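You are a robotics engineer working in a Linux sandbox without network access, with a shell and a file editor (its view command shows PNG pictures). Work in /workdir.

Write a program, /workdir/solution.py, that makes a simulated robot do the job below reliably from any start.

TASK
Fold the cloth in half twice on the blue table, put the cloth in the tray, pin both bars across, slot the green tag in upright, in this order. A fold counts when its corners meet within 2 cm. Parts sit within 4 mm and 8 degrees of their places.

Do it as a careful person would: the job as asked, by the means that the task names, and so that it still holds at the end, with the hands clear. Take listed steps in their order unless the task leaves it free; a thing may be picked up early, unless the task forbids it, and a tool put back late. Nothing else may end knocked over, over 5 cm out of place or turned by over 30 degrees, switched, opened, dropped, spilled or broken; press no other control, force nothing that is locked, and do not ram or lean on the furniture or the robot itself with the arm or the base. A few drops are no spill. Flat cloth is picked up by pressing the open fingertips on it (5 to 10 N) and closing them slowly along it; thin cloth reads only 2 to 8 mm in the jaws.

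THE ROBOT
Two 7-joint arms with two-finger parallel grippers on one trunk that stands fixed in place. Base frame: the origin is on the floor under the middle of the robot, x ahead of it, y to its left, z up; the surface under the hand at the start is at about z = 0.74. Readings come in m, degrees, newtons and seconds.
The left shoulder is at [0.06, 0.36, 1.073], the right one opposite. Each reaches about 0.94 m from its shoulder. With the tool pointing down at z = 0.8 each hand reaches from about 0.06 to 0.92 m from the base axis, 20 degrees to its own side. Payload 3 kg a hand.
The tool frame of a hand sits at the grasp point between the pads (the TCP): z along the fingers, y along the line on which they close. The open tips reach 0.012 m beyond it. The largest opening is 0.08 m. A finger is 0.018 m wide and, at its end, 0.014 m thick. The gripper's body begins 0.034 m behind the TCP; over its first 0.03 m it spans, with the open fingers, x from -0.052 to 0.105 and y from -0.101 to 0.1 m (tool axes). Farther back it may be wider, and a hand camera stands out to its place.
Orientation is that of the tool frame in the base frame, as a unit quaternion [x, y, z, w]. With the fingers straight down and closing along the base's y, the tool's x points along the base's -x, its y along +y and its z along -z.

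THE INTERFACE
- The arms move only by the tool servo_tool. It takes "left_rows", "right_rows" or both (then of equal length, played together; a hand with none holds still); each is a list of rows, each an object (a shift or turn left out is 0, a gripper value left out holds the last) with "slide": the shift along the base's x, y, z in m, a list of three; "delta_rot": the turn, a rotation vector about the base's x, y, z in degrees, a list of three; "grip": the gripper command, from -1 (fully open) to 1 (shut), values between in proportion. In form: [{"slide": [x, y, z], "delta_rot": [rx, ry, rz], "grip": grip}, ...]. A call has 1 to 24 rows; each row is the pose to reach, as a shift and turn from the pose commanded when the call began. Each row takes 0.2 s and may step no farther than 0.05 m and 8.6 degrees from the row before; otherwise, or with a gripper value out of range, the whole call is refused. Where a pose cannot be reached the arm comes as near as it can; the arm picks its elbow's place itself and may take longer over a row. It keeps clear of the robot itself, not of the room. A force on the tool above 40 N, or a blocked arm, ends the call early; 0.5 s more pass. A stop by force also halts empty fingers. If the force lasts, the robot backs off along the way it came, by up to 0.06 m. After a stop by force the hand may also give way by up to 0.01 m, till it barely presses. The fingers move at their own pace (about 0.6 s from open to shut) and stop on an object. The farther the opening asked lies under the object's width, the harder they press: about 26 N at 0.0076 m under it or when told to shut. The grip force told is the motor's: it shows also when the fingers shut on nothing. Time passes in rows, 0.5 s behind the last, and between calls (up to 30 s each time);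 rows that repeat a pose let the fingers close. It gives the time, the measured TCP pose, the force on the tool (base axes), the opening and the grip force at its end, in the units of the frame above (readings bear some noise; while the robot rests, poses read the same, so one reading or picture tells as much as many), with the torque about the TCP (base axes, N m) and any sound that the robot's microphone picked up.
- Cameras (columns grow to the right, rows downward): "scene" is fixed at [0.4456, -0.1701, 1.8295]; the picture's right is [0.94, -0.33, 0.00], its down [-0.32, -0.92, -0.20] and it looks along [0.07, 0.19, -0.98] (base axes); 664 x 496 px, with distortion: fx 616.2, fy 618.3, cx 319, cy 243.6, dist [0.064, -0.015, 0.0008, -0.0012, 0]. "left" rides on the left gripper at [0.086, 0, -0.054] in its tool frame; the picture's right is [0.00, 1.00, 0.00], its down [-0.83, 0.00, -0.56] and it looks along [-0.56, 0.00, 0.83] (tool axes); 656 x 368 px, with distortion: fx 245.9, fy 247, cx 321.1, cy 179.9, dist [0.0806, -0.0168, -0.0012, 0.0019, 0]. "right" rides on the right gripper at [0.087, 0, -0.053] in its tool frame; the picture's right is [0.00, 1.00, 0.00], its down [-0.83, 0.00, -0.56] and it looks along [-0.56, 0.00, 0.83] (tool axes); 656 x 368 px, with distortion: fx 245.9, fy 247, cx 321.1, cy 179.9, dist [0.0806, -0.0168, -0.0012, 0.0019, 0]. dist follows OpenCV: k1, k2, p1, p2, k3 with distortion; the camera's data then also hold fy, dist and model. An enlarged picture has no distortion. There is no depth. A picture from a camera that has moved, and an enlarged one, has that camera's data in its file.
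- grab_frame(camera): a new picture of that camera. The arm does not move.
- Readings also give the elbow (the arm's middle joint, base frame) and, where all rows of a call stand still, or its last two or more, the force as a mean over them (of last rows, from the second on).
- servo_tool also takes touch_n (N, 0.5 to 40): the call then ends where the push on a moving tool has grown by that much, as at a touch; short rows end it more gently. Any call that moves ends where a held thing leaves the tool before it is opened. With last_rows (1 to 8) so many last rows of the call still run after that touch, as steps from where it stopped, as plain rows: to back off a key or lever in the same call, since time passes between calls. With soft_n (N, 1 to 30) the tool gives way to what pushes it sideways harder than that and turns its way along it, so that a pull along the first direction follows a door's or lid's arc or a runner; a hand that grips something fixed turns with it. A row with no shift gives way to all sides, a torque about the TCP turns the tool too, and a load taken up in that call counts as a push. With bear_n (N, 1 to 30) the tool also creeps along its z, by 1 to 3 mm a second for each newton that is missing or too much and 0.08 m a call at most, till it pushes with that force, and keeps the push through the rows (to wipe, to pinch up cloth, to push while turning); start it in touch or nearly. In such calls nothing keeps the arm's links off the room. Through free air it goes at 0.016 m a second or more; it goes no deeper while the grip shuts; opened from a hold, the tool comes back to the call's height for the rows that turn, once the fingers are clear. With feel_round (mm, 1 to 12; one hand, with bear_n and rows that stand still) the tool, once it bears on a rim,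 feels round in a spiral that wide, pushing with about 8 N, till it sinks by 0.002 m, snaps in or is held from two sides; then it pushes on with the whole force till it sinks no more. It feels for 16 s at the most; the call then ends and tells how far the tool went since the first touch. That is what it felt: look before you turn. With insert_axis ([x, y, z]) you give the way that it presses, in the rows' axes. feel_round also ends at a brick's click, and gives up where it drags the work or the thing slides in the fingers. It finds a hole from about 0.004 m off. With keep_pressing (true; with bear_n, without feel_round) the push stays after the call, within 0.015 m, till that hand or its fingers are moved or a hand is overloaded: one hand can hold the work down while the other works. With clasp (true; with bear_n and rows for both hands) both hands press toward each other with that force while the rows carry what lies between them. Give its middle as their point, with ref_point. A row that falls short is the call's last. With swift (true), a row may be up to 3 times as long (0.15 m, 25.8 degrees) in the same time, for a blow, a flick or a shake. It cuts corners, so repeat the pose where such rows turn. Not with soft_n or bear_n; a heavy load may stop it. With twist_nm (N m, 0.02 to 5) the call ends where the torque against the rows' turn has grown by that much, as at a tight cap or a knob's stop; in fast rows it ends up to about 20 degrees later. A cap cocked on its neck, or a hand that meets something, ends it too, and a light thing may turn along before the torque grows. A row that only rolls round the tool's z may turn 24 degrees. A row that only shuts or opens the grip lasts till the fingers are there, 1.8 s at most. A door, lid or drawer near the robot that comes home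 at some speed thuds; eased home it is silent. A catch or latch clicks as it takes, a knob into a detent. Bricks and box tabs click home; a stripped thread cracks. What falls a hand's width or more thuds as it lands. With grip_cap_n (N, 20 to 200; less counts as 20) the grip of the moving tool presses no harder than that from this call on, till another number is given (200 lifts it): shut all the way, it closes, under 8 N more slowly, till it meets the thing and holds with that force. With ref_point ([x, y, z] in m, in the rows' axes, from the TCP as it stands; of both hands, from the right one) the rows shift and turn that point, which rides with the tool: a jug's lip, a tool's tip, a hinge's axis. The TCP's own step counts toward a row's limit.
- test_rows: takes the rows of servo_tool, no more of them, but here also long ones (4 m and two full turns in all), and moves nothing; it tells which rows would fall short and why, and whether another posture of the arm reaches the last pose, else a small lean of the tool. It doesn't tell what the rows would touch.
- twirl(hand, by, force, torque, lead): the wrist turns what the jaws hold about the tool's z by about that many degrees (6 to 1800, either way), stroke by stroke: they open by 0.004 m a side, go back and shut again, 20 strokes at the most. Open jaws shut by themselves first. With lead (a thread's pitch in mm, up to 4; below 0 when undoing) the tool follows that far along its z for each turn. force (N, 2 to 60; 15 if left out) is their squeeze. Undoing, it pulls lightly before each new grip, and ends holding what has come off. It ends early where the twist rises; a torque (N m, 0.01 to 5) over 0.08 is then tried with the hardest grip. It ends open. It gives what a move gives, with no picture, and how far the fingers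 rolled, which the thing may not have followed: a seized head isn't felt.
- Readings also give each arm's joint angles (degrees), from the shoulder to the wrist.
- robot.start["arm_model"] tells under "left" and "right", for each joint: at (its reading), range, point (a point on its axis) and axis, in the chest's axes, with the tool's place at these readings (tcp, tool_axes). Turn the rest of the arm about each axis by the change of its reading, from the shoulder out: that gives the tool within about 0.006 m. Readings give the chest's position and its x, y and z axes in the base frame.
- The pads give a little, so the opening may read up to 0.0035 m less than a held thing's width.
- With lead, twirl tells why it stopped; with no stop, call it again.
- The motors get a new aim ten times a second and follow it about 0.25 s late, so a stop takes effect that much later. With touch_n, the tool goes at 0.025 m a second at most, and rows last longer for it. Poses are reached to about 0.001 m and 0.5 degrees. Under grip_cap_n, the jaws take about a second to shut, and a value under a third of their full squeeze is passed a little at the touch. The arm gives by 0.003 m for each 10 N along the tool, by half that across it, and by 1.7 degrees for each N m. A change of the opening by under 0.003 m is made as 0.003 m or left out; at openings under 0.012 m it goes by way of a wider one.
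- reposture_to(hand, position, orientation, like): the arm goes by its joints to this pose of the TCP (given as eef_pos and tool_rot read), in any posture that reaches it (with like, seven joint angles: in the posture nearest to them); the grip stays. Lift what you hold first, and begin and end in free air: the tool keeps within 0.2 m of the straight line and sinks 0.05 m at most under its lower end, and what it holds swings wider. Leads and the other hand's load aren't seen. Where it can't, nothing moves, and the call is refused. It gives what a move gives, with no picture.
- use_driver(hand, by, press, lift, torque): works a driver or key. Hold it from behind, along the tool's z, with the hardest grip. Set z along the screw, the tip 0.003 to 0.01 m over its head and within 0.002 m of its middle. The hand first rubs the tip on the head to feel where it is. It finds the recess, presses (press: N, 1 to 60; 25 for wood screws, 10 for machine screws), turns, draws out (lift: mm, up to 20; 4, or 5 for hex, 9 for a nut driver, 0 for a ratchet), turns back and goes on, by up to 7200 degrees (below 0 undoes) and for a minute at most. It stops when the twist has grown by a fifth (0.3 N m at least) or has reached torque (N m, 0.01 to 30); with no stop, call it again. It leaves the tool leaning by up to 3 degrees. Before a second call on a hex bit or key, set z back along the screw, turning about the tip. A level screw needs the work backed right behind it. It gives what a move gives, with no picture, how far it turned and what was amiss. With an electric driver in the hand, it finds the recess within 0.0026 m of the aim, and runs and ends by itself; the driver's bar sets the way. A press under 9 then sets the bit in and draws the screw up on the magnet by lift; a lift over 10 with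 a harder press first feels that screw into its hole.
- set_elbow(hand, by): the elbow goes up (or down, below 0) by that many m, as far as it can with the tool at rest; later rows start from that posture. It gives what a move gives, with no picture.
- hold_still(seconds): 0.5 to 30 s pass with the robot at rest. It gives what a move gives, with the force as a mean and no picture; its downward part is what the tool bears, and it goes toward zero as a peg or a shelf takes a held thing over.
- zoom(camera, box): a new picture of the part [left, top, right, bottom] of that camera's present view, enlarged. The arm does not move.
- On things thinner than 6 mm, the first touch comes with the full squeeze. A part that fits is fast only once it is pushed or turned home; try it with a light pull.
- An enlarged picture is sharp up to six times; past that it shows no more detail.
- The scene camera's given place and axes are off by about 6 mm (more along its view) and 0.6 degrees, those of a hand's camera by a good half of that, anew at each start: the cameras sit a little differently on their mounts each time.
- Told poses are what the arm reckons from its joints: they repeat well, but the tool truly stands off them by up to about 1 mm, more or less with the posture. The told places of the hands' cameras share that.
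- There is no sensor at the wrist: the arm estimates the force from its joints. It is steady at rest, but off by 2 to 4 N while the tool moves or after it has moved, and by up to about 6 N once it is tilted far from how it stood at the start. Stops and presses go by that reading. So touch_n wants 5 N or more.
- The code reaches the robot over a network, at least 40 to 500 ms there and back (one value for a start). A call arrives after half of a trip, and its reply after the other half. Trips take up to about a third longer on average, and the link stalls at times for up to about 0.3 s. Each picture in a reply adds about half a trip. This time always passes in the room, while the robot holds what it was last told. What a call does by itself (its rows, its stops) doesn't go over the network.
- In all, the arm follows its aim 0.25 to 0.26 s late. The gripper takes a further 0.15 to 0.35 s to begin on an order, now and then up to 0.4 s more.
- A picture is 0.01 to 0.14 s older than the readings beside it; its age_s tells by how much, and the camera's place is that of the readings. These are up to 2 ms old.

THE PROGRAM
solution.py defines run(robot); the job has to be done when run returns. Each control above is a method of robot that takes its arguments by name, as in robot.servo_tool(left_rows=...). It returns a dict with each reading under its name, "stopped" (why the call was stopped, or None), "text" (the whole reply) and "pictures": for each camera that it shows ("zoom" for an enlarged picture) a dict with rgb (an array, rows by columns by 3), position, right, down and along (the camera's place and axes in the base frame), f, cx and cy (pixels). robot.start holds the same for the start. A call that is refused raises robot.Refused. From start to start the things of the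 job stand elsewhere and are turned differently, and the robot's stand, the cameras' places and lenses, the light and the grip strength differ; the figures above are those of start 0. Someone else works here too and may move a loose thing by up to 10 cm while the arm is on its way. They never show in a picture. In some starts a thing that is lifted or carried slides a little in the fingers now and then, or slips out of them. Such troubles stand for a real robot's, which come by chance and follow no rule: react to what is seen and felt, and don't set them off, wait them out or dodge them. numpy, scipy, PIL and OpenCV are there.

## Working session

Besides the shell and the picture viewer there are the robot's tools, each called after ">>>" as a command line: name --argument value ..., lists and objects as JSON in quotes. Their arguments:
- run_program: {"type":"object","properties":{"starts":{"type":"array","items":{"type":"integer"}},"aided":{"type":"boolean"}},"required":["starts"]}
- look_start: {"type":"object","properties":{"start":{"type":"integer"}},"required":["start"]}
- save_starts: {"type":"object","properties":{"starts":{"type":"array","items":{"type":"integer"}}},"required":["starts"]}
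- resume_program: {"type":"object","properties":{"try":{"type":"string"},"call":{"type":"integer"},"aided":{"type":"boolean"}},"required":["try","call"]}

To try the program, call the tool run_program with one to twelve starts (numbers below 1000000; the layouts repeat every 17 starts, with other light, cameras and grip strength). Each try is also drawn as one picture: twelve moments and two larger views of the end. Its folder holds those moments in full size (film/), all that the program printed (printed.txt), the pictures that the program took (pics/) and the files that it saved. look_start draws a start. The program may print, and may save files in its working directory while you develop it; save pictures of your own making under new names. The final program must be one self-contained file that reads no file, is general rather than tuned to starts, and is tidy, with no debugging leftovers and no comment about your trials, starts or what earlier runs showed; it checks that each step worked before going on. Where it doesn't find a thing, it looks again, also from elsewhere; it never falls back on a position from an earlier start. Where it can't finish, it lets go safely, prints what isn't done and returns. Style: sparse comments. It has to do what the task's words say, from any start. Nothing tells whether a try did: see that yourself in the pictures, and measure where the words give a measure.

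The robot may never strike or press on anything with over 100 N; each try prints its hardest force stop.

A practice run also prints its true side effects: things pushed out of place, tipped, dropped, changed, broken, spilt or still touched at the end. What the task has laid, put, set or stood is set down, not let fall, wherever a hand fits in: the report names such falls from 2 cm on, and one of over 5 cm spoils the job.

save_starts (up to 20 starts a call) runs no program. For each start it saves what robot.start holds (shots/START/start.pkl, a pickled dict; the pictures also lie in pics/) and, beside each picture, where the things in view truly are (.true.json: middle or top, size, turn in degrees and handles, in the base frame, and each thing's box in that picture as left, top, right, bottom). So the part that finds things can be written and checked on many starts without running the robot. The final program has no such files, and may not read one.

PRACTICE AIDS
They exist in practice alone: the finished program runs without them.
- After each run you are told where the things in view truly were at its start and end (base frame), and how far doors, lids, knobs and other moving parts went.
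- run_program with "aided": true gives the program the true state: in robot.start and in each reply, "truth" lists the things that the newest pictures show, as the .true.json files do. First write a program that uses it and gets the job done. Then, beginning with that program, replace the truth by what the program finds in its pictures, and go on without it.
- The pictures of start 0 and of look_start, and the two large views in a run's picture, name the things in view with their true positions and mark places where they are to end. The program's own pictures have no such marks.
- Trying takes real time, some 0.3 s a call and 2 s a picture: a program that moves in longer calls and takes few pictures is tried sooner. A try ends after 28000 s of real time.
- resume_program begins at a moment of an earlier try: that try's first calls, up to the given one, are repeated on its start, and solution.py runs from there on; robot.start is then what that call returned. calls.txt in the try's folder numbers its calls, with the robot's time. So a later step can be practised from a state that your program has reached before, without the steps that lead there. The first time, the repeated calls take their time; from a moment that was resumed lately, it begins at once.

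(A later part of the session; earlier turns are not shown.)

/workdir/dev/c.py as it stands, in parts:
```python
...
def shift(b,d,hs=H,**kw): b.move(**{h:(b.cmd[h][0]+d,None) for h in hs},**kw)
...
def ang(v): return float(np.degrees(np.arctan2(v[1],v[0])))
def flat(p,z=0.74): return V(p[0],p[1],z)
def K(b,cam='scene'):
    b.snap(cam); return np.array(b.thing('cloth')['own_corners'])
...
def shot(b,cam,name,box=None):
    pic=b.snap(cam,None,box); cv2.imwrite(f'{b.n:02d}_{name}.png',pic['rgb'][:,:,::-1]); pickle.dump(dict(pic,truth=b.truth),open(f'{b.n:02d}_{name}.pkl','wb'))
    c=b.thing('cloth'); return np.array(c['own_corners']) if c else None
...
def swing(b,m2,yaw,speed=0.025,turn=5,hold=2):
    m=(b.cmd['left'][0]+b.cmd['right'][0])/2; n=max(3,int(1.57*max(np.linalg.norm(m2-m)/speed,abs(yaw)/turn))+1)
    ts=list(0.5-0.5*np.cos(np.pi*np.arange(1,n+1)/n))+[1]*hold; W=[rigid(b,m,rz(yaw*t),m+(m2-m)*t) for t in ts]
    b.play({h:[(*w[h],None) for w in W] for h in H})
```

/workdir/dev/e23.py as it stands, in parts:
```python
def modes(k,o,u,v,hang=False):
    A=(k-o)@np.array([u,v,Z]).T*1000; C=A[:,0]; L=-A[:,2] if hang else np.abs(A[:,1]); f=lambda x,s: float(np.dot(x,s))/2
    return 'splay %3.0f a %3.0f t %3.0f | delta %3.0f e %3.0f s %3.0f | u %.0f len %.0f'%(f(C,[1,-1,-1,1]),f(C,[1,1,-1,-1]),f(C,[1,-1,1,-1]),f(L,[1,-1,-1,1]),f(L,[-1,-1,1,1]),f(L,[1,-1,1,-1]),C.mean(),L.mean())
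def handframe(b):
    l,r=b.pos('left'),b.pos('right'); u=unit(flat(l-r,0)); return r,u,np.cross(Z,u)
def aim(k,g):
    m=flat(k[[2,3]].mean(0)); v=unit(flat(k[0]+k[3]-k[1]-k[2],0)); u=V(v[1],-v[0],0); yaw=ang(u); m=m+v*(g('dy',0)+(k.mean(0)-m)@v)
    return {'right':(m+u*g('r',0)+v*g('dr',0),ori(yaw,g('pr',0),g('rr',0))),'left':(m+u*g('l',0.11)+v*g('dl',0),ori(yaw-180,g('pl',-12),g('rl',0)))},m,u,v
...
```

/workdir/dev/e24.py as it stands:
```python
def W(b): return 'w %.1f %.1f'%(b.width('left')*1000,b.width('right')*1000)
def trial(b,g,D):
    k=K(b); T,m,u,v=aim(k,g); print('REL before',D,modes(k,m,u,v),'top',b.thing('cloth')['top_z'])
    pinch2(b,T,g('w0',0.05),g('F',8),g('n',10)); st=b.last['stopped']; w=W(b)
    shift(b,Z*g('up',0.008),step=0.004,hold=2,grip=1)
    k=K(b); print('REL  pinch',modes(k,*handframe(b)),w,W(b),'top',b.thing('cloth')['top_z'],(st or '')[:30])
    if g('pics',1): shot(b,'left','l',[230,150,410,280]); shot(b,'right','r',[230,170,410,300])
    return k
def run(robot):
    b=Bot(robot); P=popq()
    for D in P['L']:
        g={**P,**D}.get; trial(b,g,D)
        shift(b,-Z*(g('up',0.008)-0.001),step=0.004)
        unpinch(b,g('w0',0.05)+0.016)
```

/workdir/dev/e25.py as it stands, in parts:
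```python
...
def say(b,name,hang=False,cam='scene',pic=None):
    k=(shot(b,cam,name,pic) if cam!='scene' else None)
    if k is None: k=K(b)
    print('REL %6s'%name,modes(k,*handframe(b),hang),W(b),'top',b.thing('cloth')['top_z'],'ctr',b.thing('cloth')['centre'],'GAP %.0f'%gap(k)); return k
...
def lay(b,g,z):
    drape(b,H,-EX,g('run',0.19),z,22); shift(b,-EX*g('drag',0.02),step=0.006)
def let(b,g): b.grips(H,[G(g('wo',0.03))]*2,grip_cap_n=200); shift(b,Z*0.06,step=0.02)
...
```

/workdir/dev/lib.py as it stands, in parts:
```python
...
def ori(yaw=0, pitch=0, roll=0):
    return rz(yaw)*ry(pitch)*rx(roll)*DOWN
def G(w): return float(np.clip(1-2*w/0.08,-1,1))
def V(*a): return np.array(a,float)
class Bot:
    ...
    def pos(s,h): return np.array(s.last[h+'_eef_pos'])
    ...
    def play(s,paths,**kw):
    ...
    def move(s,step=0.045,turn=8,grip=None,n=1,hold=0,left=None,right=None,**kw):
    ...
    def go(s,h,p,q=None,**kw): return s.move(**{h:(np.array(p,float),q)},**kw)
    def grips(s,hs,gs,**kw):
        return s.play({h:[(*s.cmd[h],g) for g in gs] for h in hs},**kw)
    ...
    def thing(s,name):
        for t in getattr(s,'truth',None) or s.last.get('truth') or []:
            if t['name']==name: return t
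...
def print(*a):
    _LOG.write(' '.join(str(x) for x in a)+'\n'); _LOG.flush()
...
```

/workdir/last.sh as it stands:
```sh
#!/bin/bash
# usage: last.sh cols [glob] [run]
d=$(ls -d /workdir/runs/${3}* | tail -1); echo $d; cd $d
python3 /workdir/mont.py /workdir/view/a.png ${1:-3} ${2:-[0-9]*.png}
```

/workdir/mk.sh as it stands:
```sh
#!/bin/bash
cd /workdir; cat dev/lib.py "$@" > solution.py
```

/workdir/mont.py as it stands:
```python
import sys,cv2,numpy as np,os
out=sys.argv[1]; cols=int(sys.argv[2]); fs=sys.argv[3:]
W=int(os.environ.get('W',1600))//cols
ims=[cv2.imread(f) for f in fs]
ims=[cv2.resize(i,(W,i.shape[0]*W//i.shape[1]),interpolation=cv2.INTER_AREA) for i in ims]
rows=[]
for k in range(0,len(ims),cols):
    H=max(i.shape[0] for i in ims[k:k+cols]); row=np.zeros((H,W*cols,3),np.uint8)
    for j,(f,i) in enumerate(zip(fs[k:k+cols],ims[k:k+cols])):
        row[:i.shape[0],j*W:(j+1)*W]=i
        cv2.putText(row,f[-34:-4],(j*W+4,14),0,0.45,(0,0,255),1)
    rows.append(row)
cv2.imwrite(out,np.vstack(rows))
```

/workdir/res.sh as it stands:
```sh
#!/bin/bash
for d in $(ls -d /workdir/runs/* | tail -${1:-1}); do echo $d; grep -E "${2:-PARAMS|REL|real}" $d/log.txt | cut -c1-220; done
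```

```bash
cd /workdir; ./res.sh 1 "REL|>>"; ./last.sh 2
```

```text
/workdir/runs/047_start17
REL before {} splay  -0 a  -4 t  -2 | delta   0 e   0 s   9 | u -2 len 179 top 0.755
REL  pinch splay -10 a  -7 t  -3 | delta   0 e   2 s   7 | u -11 len 163 w 6.7 4.1 w 4.1 4.1 top 0.766 
REL   hang splay   1 a  -8 t  -3 | delta  -2 e   8 s   9 | u -14 len 175 w 2.0 4.1 top 0.932 ctr [0.515, -0.131, 0.839] GAP 34
REL flare 27
REL {}
REL    end splay   0 a  -9 t  -7 | delta -38 e   6 s   3 | u -7 len 141 w 2.6 2.9 top 0.765 ctr [0.508, -0.117, 0.747] GAP 45
   >> ['left hand out of reach, approached as far as the arm can: row 4 (row 4: the arm would meet the other arm; short by 0.003 m and 2.0 degrees)']
REL {'tilt': 14}
   >> ['left hand out of reach, approached as far as the arm can: row 1 (row 1: the arm would meet the other arm; short by 0.005 m and 2.0 degrees)']
REL    end splay  -1 a -14 t  -5 | delta   7 e -10 s   2 | u 21 len 16 w 2.0 2.9 top 0.949 ctr [0.624, -0.101, 0.854] GAP 41
/workdir/runs/047_start17
```

View /workdir/view/a.png

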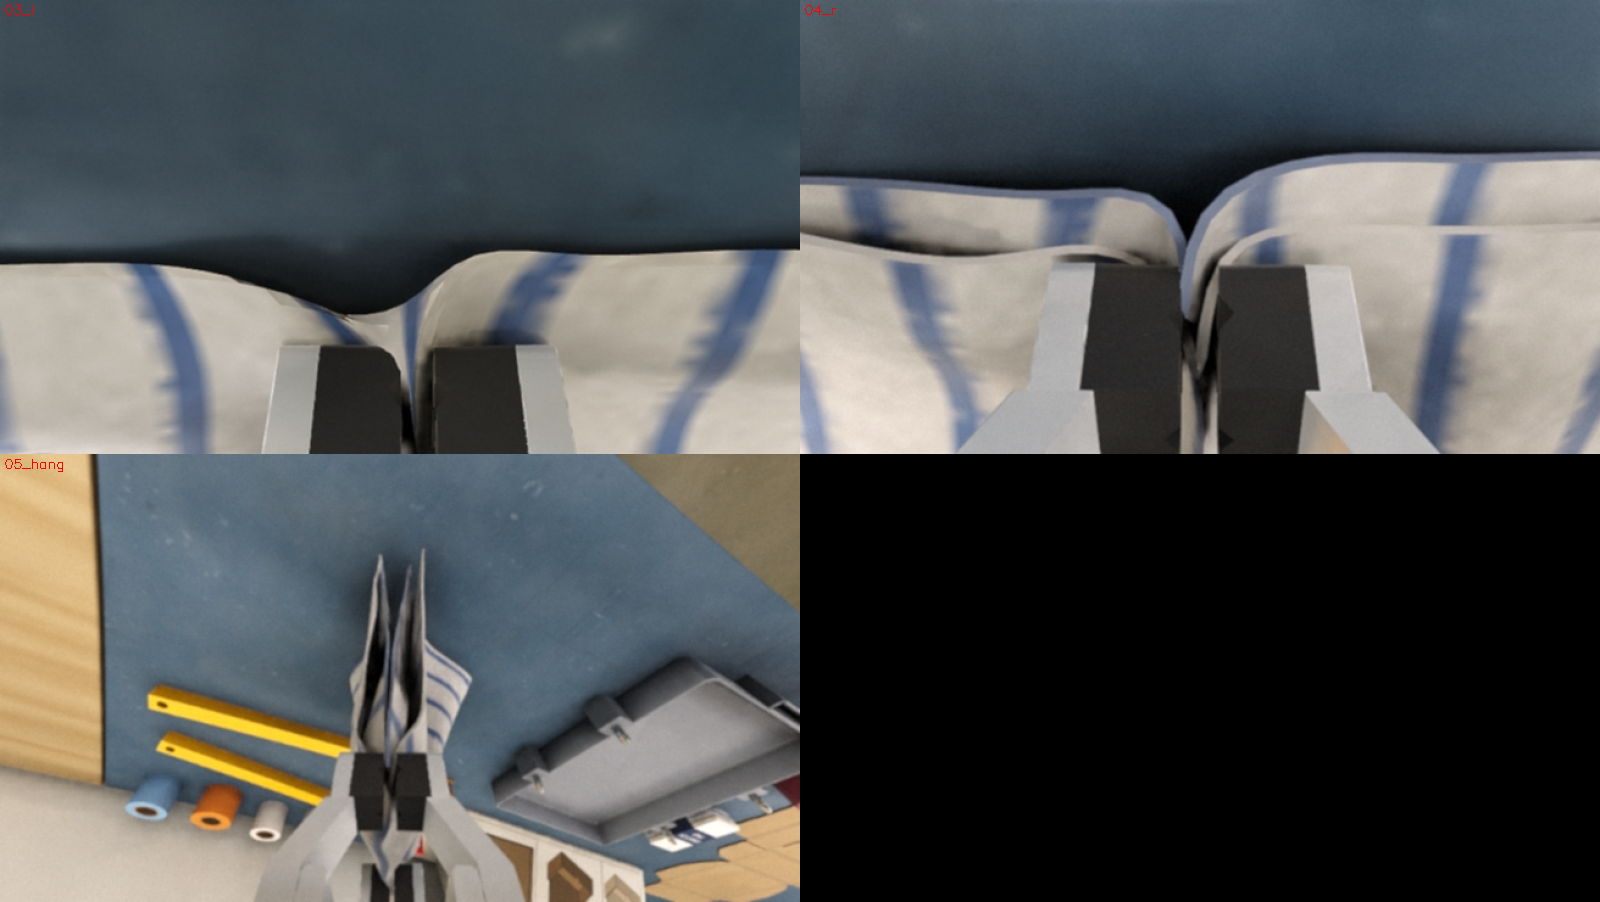

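```bash
cd /workdir; cat > dev/e29.py <<'EOF'
def flare(b,k):
    o,u,v=handframe(b); return (k[0]+k[3]-k[1]-k[2])@v*500
def ridge(b,g,m,u,v):
    yaw=ang(u); c=m+u*g('cu',0.06); s=g('span',0.08); p=g('ph',-20)
    T={'left':(c+v*s,ori(yaw-90,p)),'right':(c-v*s,ori(yaw+90,p))}
    b.move(**{h:(flat(p,0.83)+(p-c)*0.4,q) for h,(p,q) in T.items()},grip=-1)
    b.move(**{h:(flat(p,0.765),q) for h,(p,q) in T.items()},step=0.025)
    for h in T: b.go(h,b.cmd[h][0]-V(0,0,0.016),step=0.002,touch_n=5)
    n=g('np',12); D={'left':-v*g('push',0.032),'right':v*g('push',0.032)}
    b.play({h:[(b.cmd[h][0]+D[h]*min(1,max(0,(i-2)/n)),b.cmd[h][1],None) for i in range(n+4)] for h in T},bear_n=g('Fp',6))
    print('REL  push',modes(K(b),m,u,v),'top',b.thing('cloth')['top_z'],b.pos('left'),b.pos('right'))
    b.move(**{h:(b.cmd[h][0]+Z*0.08-D[h],None) for h in T},step=0.02)
    print('REL  tent',modes(K(b),m,u,v),'top',b.thing('cloth')['top_z'])
def grasp(b,g,T):
    w=g('wg',0.05)
    b.move(**{h:(flat(p,0.84),q) for h,(p,q) in T.items()},grip=G(w))
    if g('pics',1): shot(b,'left','lt',[200,130,440,300]); shot(b,'right','rt',[200,130,440,300])
    b.move(**{h:(flat(p,g('zg',0.762)),q) for h,(p,q) in T.items()},step=0.02); n=int(round(w/0.008))
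    b.grips(H,[G(w*(1-(i+1)/n)) for i in range(n)]+[1],grip_cap_n=g('cap',40)); w=W(b)
    shift(b,Z*0.01,step=0.004,hold=2,grip=1)
    print('REL grasp',modes(K(b),*handframe(b)),w,W(b),'top',b.thing('cloth')['top_z'])
    if g('pics',1): shot(b,'left','l',[200,130,440,300]); shot(b,'right','r',[200,130,440,300])
def chain(b,g,O):
    k=K(b); T,m,u,v=aim(k,g); print('REL before',modes(k,m,u,v))
    ridge(b,g,m,u,v); grasp(b,g,T)
    shift(b,Z*0.16,step=0.012,hold=2); k=say(b,'hang',True,'right'); print('REL flare %.0f'%flare(b,k))
    swing(b,O+V(0.65,-0.12,0.93),90-ang(handframe(b)[1]))
    lay(b,g,0.762); let(b,g); say(b,'table',cam='right')
    if not g('tray',1): return
    shift(b,-Z*(0.06+g('deeper',0.0)),step=0.02); b.grips(H,[G(0.02),G(0.01),1,1,1],grip_cap_n=40)
    b.play({h:[(p+EX*0.15*t+Z*0.19*(1-(1-t)**1.3),q,1) for t in np.arange(1,17)/16] for h,(p,q) in b.cmd.items()})
    swing(b,O+V(0.66,0.215,0.96),0); k=say(b,'hang2',True); print('REL flare %.0f'%flare(b,k))
    shift(b,-Z*0.025,step=0.012); lay(b,g,0.775); let(b,g); say(b,'tray',cam='right')
EOF
./mk.sh dev/c.py dev/e18.py dev/e23.py dev/e24.py dev/e25.py dev/e29.py; echo "r=0.008,pr=-6,pl=-8,l=0.104,dy=-0.003" > dev/queue.txt
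```

```text
(no output)
```

>>> resume_program --try "036_start17" --call 19 --aided true

```text
start 17: the program ran to its end; ended at 108 s after 37 calls; force stops 0; side effects: none; picture: runs/048_start17/film.png
truly, at the start (base frame, m): cloth middle [0.53, -0.129, 0.741], its own corners [[0.395, 0.058, 0.741], [0.396, -0.302, 0.742], [0.656, -0.311, 0.741], [0.655, 0.049, 0.741]], 100% lying open; blue table top [0.649, 0.315, 0.74], turned -90.0 degrees; tray top [0.545, 0.215, 0.744], turned -90.0 degrees; keeper bar middle [0.703, -0.179, 0.748], turned -86.0 degrees; keeper bar middle [0.805, -0.166, 0.748], turned -99.0 degrees; green tag middle [0.705, 0.03, 0.78], turned -90.0 degrees; tray middle [0.539, 0.215, 0.767], turned -90.0 degrees; leaflet middle [0.843, 0.325, 0.873], turned -90.0 degrees; red tag middle [0.765, 0.03, 0.78], turned -90.0 degrees; swatch pad middle [0.6, 0.415, 0.752], turned -180.0 degrees; label roll middle [0.898, -0.28, 0.76], turned 90.0 degrees; label roll middle [0.89, -0.205, 0.76], turned 90.0 degrees
truly, at the end (base frame, m): cloth middle [0.509, 0.223, 0.75], its own corners [[0.621, 0.177, 0.745], [0.582, 0.176, 0.75], [0.596, 0.196, 0.749], [0.619, 0.191, 0.748]], 28% lying open; blue table top [0.649, 0.315, 0.74], turned -90.0 degrees; tray top [0.545, 0.215, 0.744], turned -90.0 degrees; keeper bar middle [0.703, -0.179, 0.748], turned -86.0 degrees; keeper bar middle [0.805, -0.166, 0.748], turned -99.0 degrees; green tag middle [0.705, 0.03, 0.78], turned -90.0 degrees; tray middle [0.539, 0.215, 0.767], turned -90.0 degrees; binding roll middle [0.46, 0.415, 0.756], turned 90.0 degrees; swatch pad middle [0.6, 0.415, 0.752], turned -180.0 degrees; brown mailer right inner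 wall middle [0.52, 0.514, 0.741], turned to 0.0 degrees (shut 90.0, open 0.0); brown mailer right wall top middle [0.52, 0.545, 0.741], turned to 0.0 degrees (shut 90.0, open 0.0); brown mailer right front ear middle [0.428, 0.582, 0.741], turned to -0.0 degrees (shut 90.0, open 0.0); brown mailer right outer wall middle [0.52, 0.578, 0.741], turned to 0.0 degrees (shut 90.0, open 0.0); red tag middle [0.765, 0.03, 0.78], turned -90.0 degrees; brown mailer right back ear middle [0.612, 0.582, 0.741], turned to 0.0 degrees (shut 90.0, open 0.0); leaflet middle [0.843, 0.325, 0.873], turned -90.0 degrees
truly, parts that move: brown mailer right inner wall turns from 90 (shut) to 0 (open) degrees: 0 at the start, 0 to 0 on the way, 0 at the end; brown mailer right wall top turns from 90 (shut) to 0 (open) degrees: 0 at the start, 0 to 0 on the way, 0 at the end; brown mailer right back ear turns from 90 (shut) to 0 (open) degrees: 0 at the start, 0 to 0 on the way, 0 at the end; brown mailer right lid wing turns from 90 (shut) to 0 (open) degrees: 0 at the start, 0 to 0 on the way, 0 at the end; brown mailer right outer wall turns from 90 (shut) to 0 (open) degrees: 0 at the start, 0 to 0 on the way, 0 at the end; brown mailer right front ear turns from 90 (shut) to 0 (open) degrees: -0 at the start, -0 to -0 on the way, -0 at the end
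```

```bash
cd /workdir; ./res.sh 1 "REL|>>"; ./last.sh 3
```

```text
/workdir/runs/048_start17
REL before splay  -0 a  -4 t  -2 | delta   6 e   0 s   9 | u -2 len 179
REL  push splay   4 a  -5 t  -3 | delta   7 e   1 s   8 | u -5 len 147 top 0.773 [ 0.4995 -0.0925  0.757 ] [ 0.5459 -0.1751  0.757 ]
REL  tent splay   4 a  -4 t  -2 | delta   6 e  -0 s   9 | u -5 len 148 top 0.775
REL grasp splay -15 a -11 t   1 | delta  -2 e   5 s  11 | u -3 len 139 w 3.2 3.5 w 3.2 3.5 top 0.776
REL   hang splay  14 a  -2 t   6 | delta  32 e  11 s  11 | u 12 len 173 w 3.2 3.5 top 0.936 ctr [0.524, -0.13, 0.845] GAP 72
REL flare 43
REL  table splay  15 a  -4 t   2 | delta  21 e   5 s   7 | u 5 len 154 w 30.2 30.2 top 0.777 ctr [0.505, -0.116, 0.747] GAP 32
REL  hang2 splay  -5 a -14 t   7 | delta  40 e   9 s  10 | u 13 len 173 w 3.5 4.3 top 0.974 ctr [0.661, 0.221, 0.879] GAP 58
REL flare 16
REL   tray splay  -2 a -17 t   3 | delta  31 e   6 s   8 | u 17 len 154 w 30.4 30.2 top 0.772 ctr [0.509, 0.223, 0.75] GAP 40
/workdir/runs/048_start17
```

View /workdir/view/a.png

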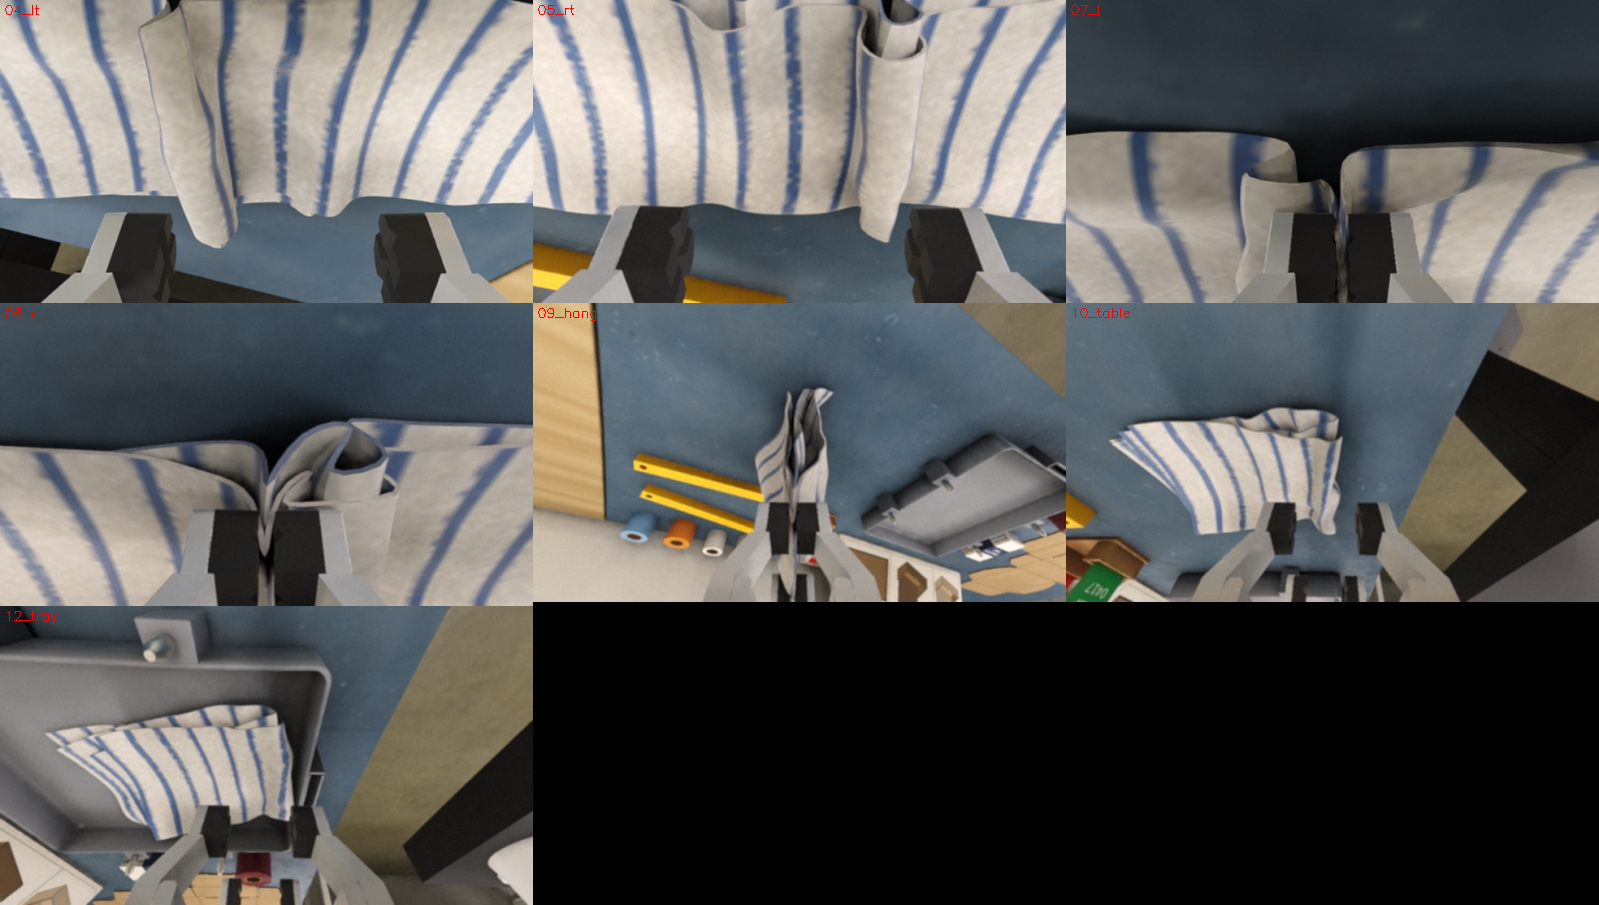

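```bash
cd /workdir; grep -l "bars(b)\|keeper" dev/e*.py; for d in runs/00[3-9]* runs/01*; do echo "== $d $(grep -c 'keeper\|bars(' $d/solution.py)"; grep -hE "PARAMS|REL |GAPS" $d/log.txt $d/printed.txt 2>/dev/null | cut -c1-170 | tail -4; done | head -90; grep -E "REL|PARAMS" runs/029*/log.txt runs/030*/log.txt runs/026*/log.txt| cut -c1-200
```

```text
dev/e10.py
dev/e11.py
== runs/003_start0 0
== runs/004_start0 0
== runs/005_start0 0
== runs/006_start0 0
== runs/007_start0 0
== runs/008_start0 0
GAPS ['10:359', '20:369', '21:11', '30:9', '31:350', '32:360']
GAPS ['10:355', '20:365', '21:12', '30:9', '31:346', '32:356']
== runs/009_start0 0
GAPS ['10:135', '20:108', '21:203', '30:59', '31:145', '32:60']
== runs/010_start0 0
== runs/011_start0 0
GAPS ['10:6', '20:7', '21:12', '30:30', '31:31', '32:27']
== runs/012_start0 0
REL pinch [[60, 149, 1], [59, -140, 1], [64, -145, 3], [61, 139, 3]] top 0.777 maxgap 294
REL hang [[55, -11, 16], [46, -16, 22], [51, -19, 21], [61, -10, 36]] top 0.941 maxgap 21
REL end [[58, -34, 1], [45, -54, 2], [51, -59, 1], [63, -47, 3]] top 0.779 maxgap 26
REL free [[58, -34, 1], [45, -53, 2], [51, -59, 1], [63, -47, 3]] top 0.768 maxgap 26
== runs/013_start0 0
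REL pinch [[44, 141, 1], [41, -154, 1], [51, -156, 2], [46, 126, 2]] top 0.776 maxgap 297
REL hang [[35, 19, 21], [32, 1, 1], [42, 4, 14], [38, 18, 41]] top 0.941 maxgap 44
REL end [[38, -21, 6], [25, 1, 1], [43, -26, 1], [43, -38, 5]] top 0.788 maxgap 43
REL free [[38, -20, 6], [25, 1, 1], [43, -26, 1], [43, -38, 5]] top 0.793 maxgap 43
== runs/014_start0 0
REL pinch [[54, 147, 1], [46, -160, 1], [59, -159, 1], [53, 137, 3]] top 0.775 maxgap 307
REL hang [[45, 11, 14], [35, -17, 1], [56, 3, 8], [47, 11, 30]] top 0.933 maxgap 42
REL end [[47, -2, 19], [37, -16, 1], [55, 0, 9], [51, -17, 18]] top 0.786 maxgap 25
REL free [[47, -2, 20], [37, -16, 1], [54, 0, 9], [51, -17, 19]] top 0.775 maxgap 26
== runs/015_start0 0
REL half [[32, 21, 1], [-127, 117, 3], [51, 193, 53], [39, -36, 2]] top 0.847 maxgap 235
REL end [[22, 23, 1], [-137, 79, -8], [35, 68, 17], [43, -43, 1]] top 0.787 maxgap 218
REL open [[20, 10, 1], [-138, 76, -8], [38, 61, 12], [40, -56, 2]] top 0.775 maxgap 222
REL free [[19, 10, 1], [-138, 75, -8], [38, 61, 12], [40, -56, 2]] top 0.775 maxgap 221
== runs/016_start0 0
REL half [[23, 34, 1], [-10, 179, 110], [3, 167, 114], [62, 53, 3]] top 0.899 maxgap 184
REL end [[25, 31, 1], [-1, 65, 1], [11, 45, 1], [66, 53, 2]] top 0.794 maxgap 68
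REL open [[42, 34, 1], [11, 65, 1], [30, 39, 1], [74, 58, 2]] top 0.792 maxgap 63
REL free [[43, 33, 1], [11, 64, 2], [27, 33, 1], [74, 58, 2]] top 0.792 maxgap 63
== runs/017_start0 0
REL hang2 [[-136, -3, 2], [-123, -9, 1], [137, 0, 1], [123, 12, 1]] top 0.755 maxgap 273
REL hang2 [[-136, -3, 2], [-123, -9, 1], [137, 0, 1], [123, 12, 1]] top 0.755 maxgap 273
REL end2 [[-136, -3, 2], [-123, -9, 1], [137, 0, 1], [123, 12, 1]] top 0.755 maxgap 273
REL free2 [[-136, -3, 2], [-123, -9, 1], [137, 0, 1], [123, 12, 1]] top 0.755 maxgap 273
== runs/018_start0 0
REL pinch [[52, 166, 1], [68, -159, 1], [74, -163, 3], [51, 148, 3]] top 0.783 maxgap 330
REL hang [[39, 18, 13], [51, -5, 20], [69, 4, 31], [34, 15, 37]] top 0.952 maxgap 38
REL end [[37, -26, 1], [39, -39, 1], [71, -55, 1], [32, -45, 5]] top 0.784 maxgap 45
REL free [[37, -25, 1], [39, -39, 1], [71, -54, 1], [32, -43, 5]] top 0.77 maxgap 45
== runs/019_start0 0
REL pinch [[59, 169, 1], [78, -158, 1], [85, -162, 2], [61, 153, 3]] top 0.776 maxgap 332
REL hang [[15, 11, 8], [47, 0, 13], [55, 2, 21], [22, 10, 28]] top 0.951 maxgap 43
REL end [[19, -23, 1], [31, -38, 2], [62, -56, 1], [27, -38, 4]] top 0.774 maxgap 54
REL free [[25, -6, 1], [37, -22, 2], [67, -41, 1], [32, -22, 3]] top 0.774 maxgap 55
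runs/029_start0/log.txt:REL -0.24 0 0 0 left hand would fall short: row 1, 2, 3, 4 (row 1: joint 1 at its end (1 is at the shoulder); short by 0.25 m and 11.0 degrees; no clear posture reaches the las
runs/029_start0/log.txt:REL -0.24 0 -10 0 left hand would fall short: row 1, 2, 3, 4 (row 1: joint 1 at its end (1 is at the shoulder); short by 0.25 m and 11.0 degrees; no clear posture reaches the l
runs/029_start0/log.txt:REL -0.24 0 -15 0 left hand would fall short: row 1, 2, 3, 4 (row 1: joint 1 at its end (1 is at the shoulder); short by 0.25 m and 14.0 degrees; no clear posture reaches the l
runs/029_start0/log.txt:REL -0.24 0 -20 0 left hand would fall short: row 1, 2, 3, 4 (row 1: joint 1 at its end (1 is at the shoulder); short by 0.25 m and 18.0 degrees; no clear posture reaches the l
runs/029_start0/log.txt:REL -0.24 0 -10 -5 left hand would fall short: row 1, 2, 3, 4 (row 1: joint 1 at its end (1 is at the shoulder); short by 0.25 m and 11.0 degrees; no clear posture reaches the 
runs/029_start0/log.txt:REL -0.24 0 -10 -10 left hand would fall short: row 1, 2, 3, 4 (row 1: joint 1 at its end (1 is at the shoulder); short by 0.25 m and 11.0 degrees; no clear posture reaches the
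runs/029_start0/log.txt:REL -0.24 20 0 0 left hand would fall short: row 1, 2, 3, 4 (row 1: joint 1 at its end (1 is at the shoulder); short by 0.219 m and 11.0 degrees; no clear posture reaches the l
runs/029_start0/log.txt:REL -0.24 20 -10 0 left hand would fall short: row 1, 2, 3, 4 (row 1: joint 1 at its end (1 is at the shoulder); short by 0.219 m and 11.0 degrees; another posture of the arm r
runs/029_start0/log.txt:REL -0.24 20 -15 0 left hand would fall short: row 1, 2, 3, 4 (row 1: joint 1 at its end (1 is at the shoulder); short by 0.219 m and 14.0 degrees; another posture of the arm r
runs/029_start0/log.txt:REL -0.24 20 -20 0 left hand would fall short: row 1, 2, 3, 4 (row 1: joint 1 at its end (1 is at the shoulder); short by 0.219 m and 17.0 degrees; another posture of the arm r
runs/029_start0/log.txt:REL -0.24 20 -10 -5 left hand would fall short: row 1, 2, 3, 4 (row 1: joint 1 at its end (1 is at the shoulder); short by 0.219 m and 11.0 degrees; another posture of the arm 
runs/029_start0/log.txt:REL -0.24 20 -10 -10 left hand would fall short: row 1, 2, 3, 4 (row 1: joint 1 at its end (1 is at the shoulder); short by 0.219 m and 11.0 degrees; another posture of the arm
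runs/029_start0/log.txt:REL -0.135 0 0 0 left hand would fall short: row 1, 2, 3, 4 (row 1: joint 1 at its end (1 is at the shoulder); short by 0.152 m and 11.0 degrees; another posture of the arm rea
runs/029_start0/log.txt:REL -0.135 0 -10 0 left hand would fall short: row 1, 2, 3, 4 (row 1: joint 1 at its end (1 is at the shoulder); short by 0.153 m and 11.0 degrees; another posture of the arm r
runs/029_start0/log.txt:REL -0.135 0 -15 0 left hand would fall short: row 1, 2, 3, 4 (row 1: joint 1 at its end (1 is at the shoulder); short by 0.153 m and 14.0 degrees; another posture of the arm r
runs/029_start0/log.txt:REL -0.135 0 -20 0 left hand would fall short: row 1, 2, 3, 4 (row 1: joint 1 at its end (1 is at the shoulder); short by 0.153 m and 18.0 degrees; another posture of the arm r
runs/029_start0/log.txt:REL -0.135 0 -10 -5 left hand would fall short: row 1, 2, 3, 4 (row 1: joint 1 at its end (1 is at the shoulder); short by 0.153 m and 11.0 degrees; another posture of the arm 
runs/029_start0/log.txt:REL -0.135 0 -10 -10 left hand would fall short: row 1, 2, 3, 4 (row 1: joint 1 at its end (1 is at the shoulder); short by 0.153 m and 11.0 degrees; another posture of the arm
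runs/029_start0/log.txt:REL -0.135 20 0 0 left hand would fall short: row 1, 2, 3, 4 (row 1: joint 1 at its end (1 is at the shoulder); short by 0.123 m and 10.0 degrees; another posture of the arm re
runs/029_start0/log.txt:REL -0.135 20 -10 0 left hand would fall short: row 1, 2, 3, 4 (row 1: joint 1 at its end (1 is at the shoulder); short by 0.125 m and 10.0 degrees; another posture of the arm 
runs/029_start0/log.txt:REL -0.135 20 -15 0 left hand would fall short: row 1, 2, 3, 4 (row 1: joint 1 at its end (1 is at the shoulder); short by 0.126 m and 13.0 degrees; another posture of the arm 
runs/029_start0/log.txt:REL -0.135 20 -20 0 left hand would fall short: row 1, 2, 3, 4 (row 1: joint 1 at its end (1 is at the shoulder); short by 0.126 m and 18.0 degrees; another posture of the arm 
runs/029_start0/log.txt:REL -0.135 20 -10 -5 left hand would fall short: row 1, 2, 3, 4 (row 1: joint 1 at its end (1 is at the shoulder); short by 0.125 m and 10.0 degrees; another posture of the arm
runs/029_start0/log.txt:REL -0.135 20 -10 -10 left hand would fall short: row 1, 2, 3, 4 (row 1: joint 1 at its end (1 is at the shoulder); short by 0.125 m and 10.0 degrees; another posture of the ar
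runs/029_start0/log.txt:REL -0.03 0 0 0 every row is in reach
runs/029_start0/log.txt:REL -0.03 0 -10 0 left hand would fall short: row 1, 2 (row 1: joint 1 at its end (1 is at the shoulder); short by 0.05 m and 7.0 degrees; another posture of the arm reaches th
runs/029_start0/log.txt:REL -0.03 0 -15 0 left hand would fall short: row 1 (row 1: joint 1 at its end (1 is at the shoulder); short by 0.073 m and 13.0 degrees; another posture of the arm reaches the
runs/029_start0/log.txt:REL -0.03 0 -20 0 left hand would fall short: row 1, 2, 3 (row 1: joint 1 at its end (1 is at the shoulder); short by 0.077 m and 17.0 degrees; another posture of the arm reach
runs/029_start0/log.txt:REL -0.03 0 -10 -5 left hand would fall short: row 1 (row 1: joint 1 at its end (1 is at the shoulder); short by 0.05 m and 7.0 degrees; another posture of the arm reaches the 
runs/029_start0/log.txt:REL -0.03 0 -10 -10 left hand would fall short: row 1 (row 1: joint 1 at its end (1 is at the shoulder); short by 0.05 m and 7.0 degrees; another posture of the arm reaches the
runs/029_start0/log.txt:REL -0.03 20 0 0 every row is in reach
runs/029_start0/log.txt:REL -0.03 20 -10 0 every row is in reach
runs/029_start0/log.txt:REL -0.03 20 -15 0 every row is in reach
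runs/029_start0/log.txt:REL -0.03 20 -20 0 every row is in reach
runs/029_start0/log.txt:REL -0.03 20 -10 -5 every row is in reach
runs/029_start0/log.txt:REL -0.03 20 -10 -10 every row is in reach
runs/029_start0/log.txt:REL [ 0.32 -0.24  0.  ] -20 0 left hand would fall short: row 3, 4 (row 3: joint 1 at its end (1 is at the shoulder); short by 0.016 m and 0.0 degrees; another posture of the a
runs/029_start0/log.txt:REL [ 0.32 -0.24  0.  ] -10 -10 left hand would fall short: row 3, 4 (row 3: joint 1 at its end (1 is at the shoulder); short by 0.06 m and 0.0 degrees; another posture of the 
runs/029_start0/log.txt:REL [ 0.32  -0.135  0.   ] -20 0 every row is in reach
runs/029_start0/log.txt:REL [ 0.32  -0.135  0.   ] -10 -10 left hand would fall short: row 4 (row 4: the arm would meet the other arm; short by 0.035 m and 0.0 degrees; another posture of the arm reac
runs/029_start0/log.txt:REL [0.32  0.215 0.   ] -20 0 left hand would fall short: row 3, 4 (row 3: the arm would meet the robot's body; short by 0.068 m and 0.0 degrees; another posture of the arm rea
runs/029_start0/log.txt:REL [0.32  0.215 0.   ] -10 -10 left hand would fall short: row 3, 4 (row 3: the arm would meet the robot's body; short by 0.033 m and 0.0 degrees; another posture of the arm r
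runs/029_start0/log.txt:REL [0.32  0.315 0.   ] -20 0 left hand would fall short: row 4 (row 4: the arm would meet the robot's body; short by 0.176 m and 0.0 degrees; another posture of the arm reache
runs/029_start0/log.txt:REL [0.32  0.315 0.   ] -10 -10 left hand would fall short: row 4 (row 4: the arm would meet the robot's body; short by 0.179 m and 0.0 degrees; another posture of the arm reac
runs/029_start0/log.txt:REL [0.68  0.315 0.   ] -20 0 right hand would fall short: row 3, 4 (row 3: the arm is stretched; short by 0.08 m and 0.0 degrees; no clear posture reaches the last pose from h
runs/029_start0/log.txt:REL [0.68  0.315 0.   ] -10 -10 right hand would fall short: row 3, 4 (row 3: the arm is stretched; short by 0.052 m and 0.0 degrees; no clear posture reaches the last pose fro
runs/029_start0/log.txt:REL [0.68  0.115 0.   ] -20 0 every row is in reach
runs/029_start0/log.txt:REL [0.68  0.115 0.   ] -10 -10 every row is in reach
runs/029_start0/log.txt:REL [ 0.68 -0.24  0.  ] -20 0 left hand would fall short: row 3, 4 (row 3: joint 1 at its end (1 is at the shoulder); short by 0.099 m and 0.0 degrees; another posture of the a
runs/029_start0/log.txt:REL [ 0.68 -0.24  0.  ] -10 -10 left hand would fall short: row 3, 4 (row 3: joint 1 at its end (1 is at the shoulder); short by 0.131 m and 0.0 degrees; no clear posture reach
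runs/030_start0/log.txt:REL -0.2 0 0 0 left: row 1 (row 1: the arm would meet the other arm; short by 0.013 m and 1.0 degrees; another posture of the
runs/030_start0/log.txt:REL -0.2 0 -10 0 left: row 2 (row 2: the arm would meet the other arm; short by 0.038 m and 0.0 degrees; another posture of the
runs/030_start0/log.txt:REL -0.2 0 -20 0 left: row 2 (row 2: the arm would meet the other arm; short by 0.019 m and 0.0 degrees; another posture of the
runs/030_start0/log.txt:REL -0.2 0 -10 -10 every row is in reach
runs/030_start0/log.txt:REL -0.2 20 0 0 every row is in reach
runs/030_start0/log.txt:REL -0.2 20 -10 0 every row is in reach
runs/030_start0/log.txt:REL -0.2 20 -20 0 every row is in reach
runs/030_start0/log.txt:REL -0.2 20 -10 -10 every row is in reach
runs/030_start0/log.txt:REL -0.135 0 0 0 every row is in reach
runs/030_start0/log.txt:REL -0.135 0 -10 0 every row is in reach
runs/030_start0/log.txt:REL -0.135 0 -20 0 left: row 3 (row 3: the arm would meet the other arm; short by 0.01 m and 0.0 degrees; another posture of the 
runs/030_start0/log.txt:REL -0.135 0 -10 -10 every row is in reach
runs/030_start0/log.txt:REL -0.135 20 0 0 every row is in reach
runs/030_start0/log.txt:REL -0.135 20 -10 0 every row is in reach
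runs/030_start0/log.txt:REL -0.135 20 -20 0 every row is in reach
runs/030_start0/log.txt:REL -0.135 20 -10 -10 every row is in reach
runs/030_start0/log.txt:REL 0.1 0 0 0 left: row 2 (row 2: the arm would meet the other arm; short by 0.047 m and 0.0 degrees; another posture of the
runs/030_start0/log.txt:REL 0.1 0 -10 0 left: row 2 (row 2: the arm would meet the other arm; short by 0.038 m and 0.0 degrees; another posture of the
runs/030_start0/log.txt:REL 0.1 0 -20 0 right: row 4 (row 4: the arm would meet the other arm; short by 0.058 m and 0.0 degrees; no clear posture reac
runs/030_start0/log.txt:REL 0.1 0 -10 -10 every row is in reach
runs/030_start0/log.txt:REL 0.1 20 0 0 right: row 4 (row 4: the arm would meet the other arm; short by 0.069 m and 0.0 degrees; no clear posture reac
runs/030_start0/log.txt:REL 0.1 20 -10 0 every row is in reach
runs/030_start0/log.txt:REL 0.1 20 -20 0 every row is in reach
runs/030_start0/log.txt:REL 0.1 20 -10 -10 every row is in reach
runs/026_start0/log.txt:REL fold1 [[447, 50, 2], [448, -310, 3], [451, -317, 1], [456, 40, 1]] L [-9. 10.  1.] R [-3.  7.  2.]
```

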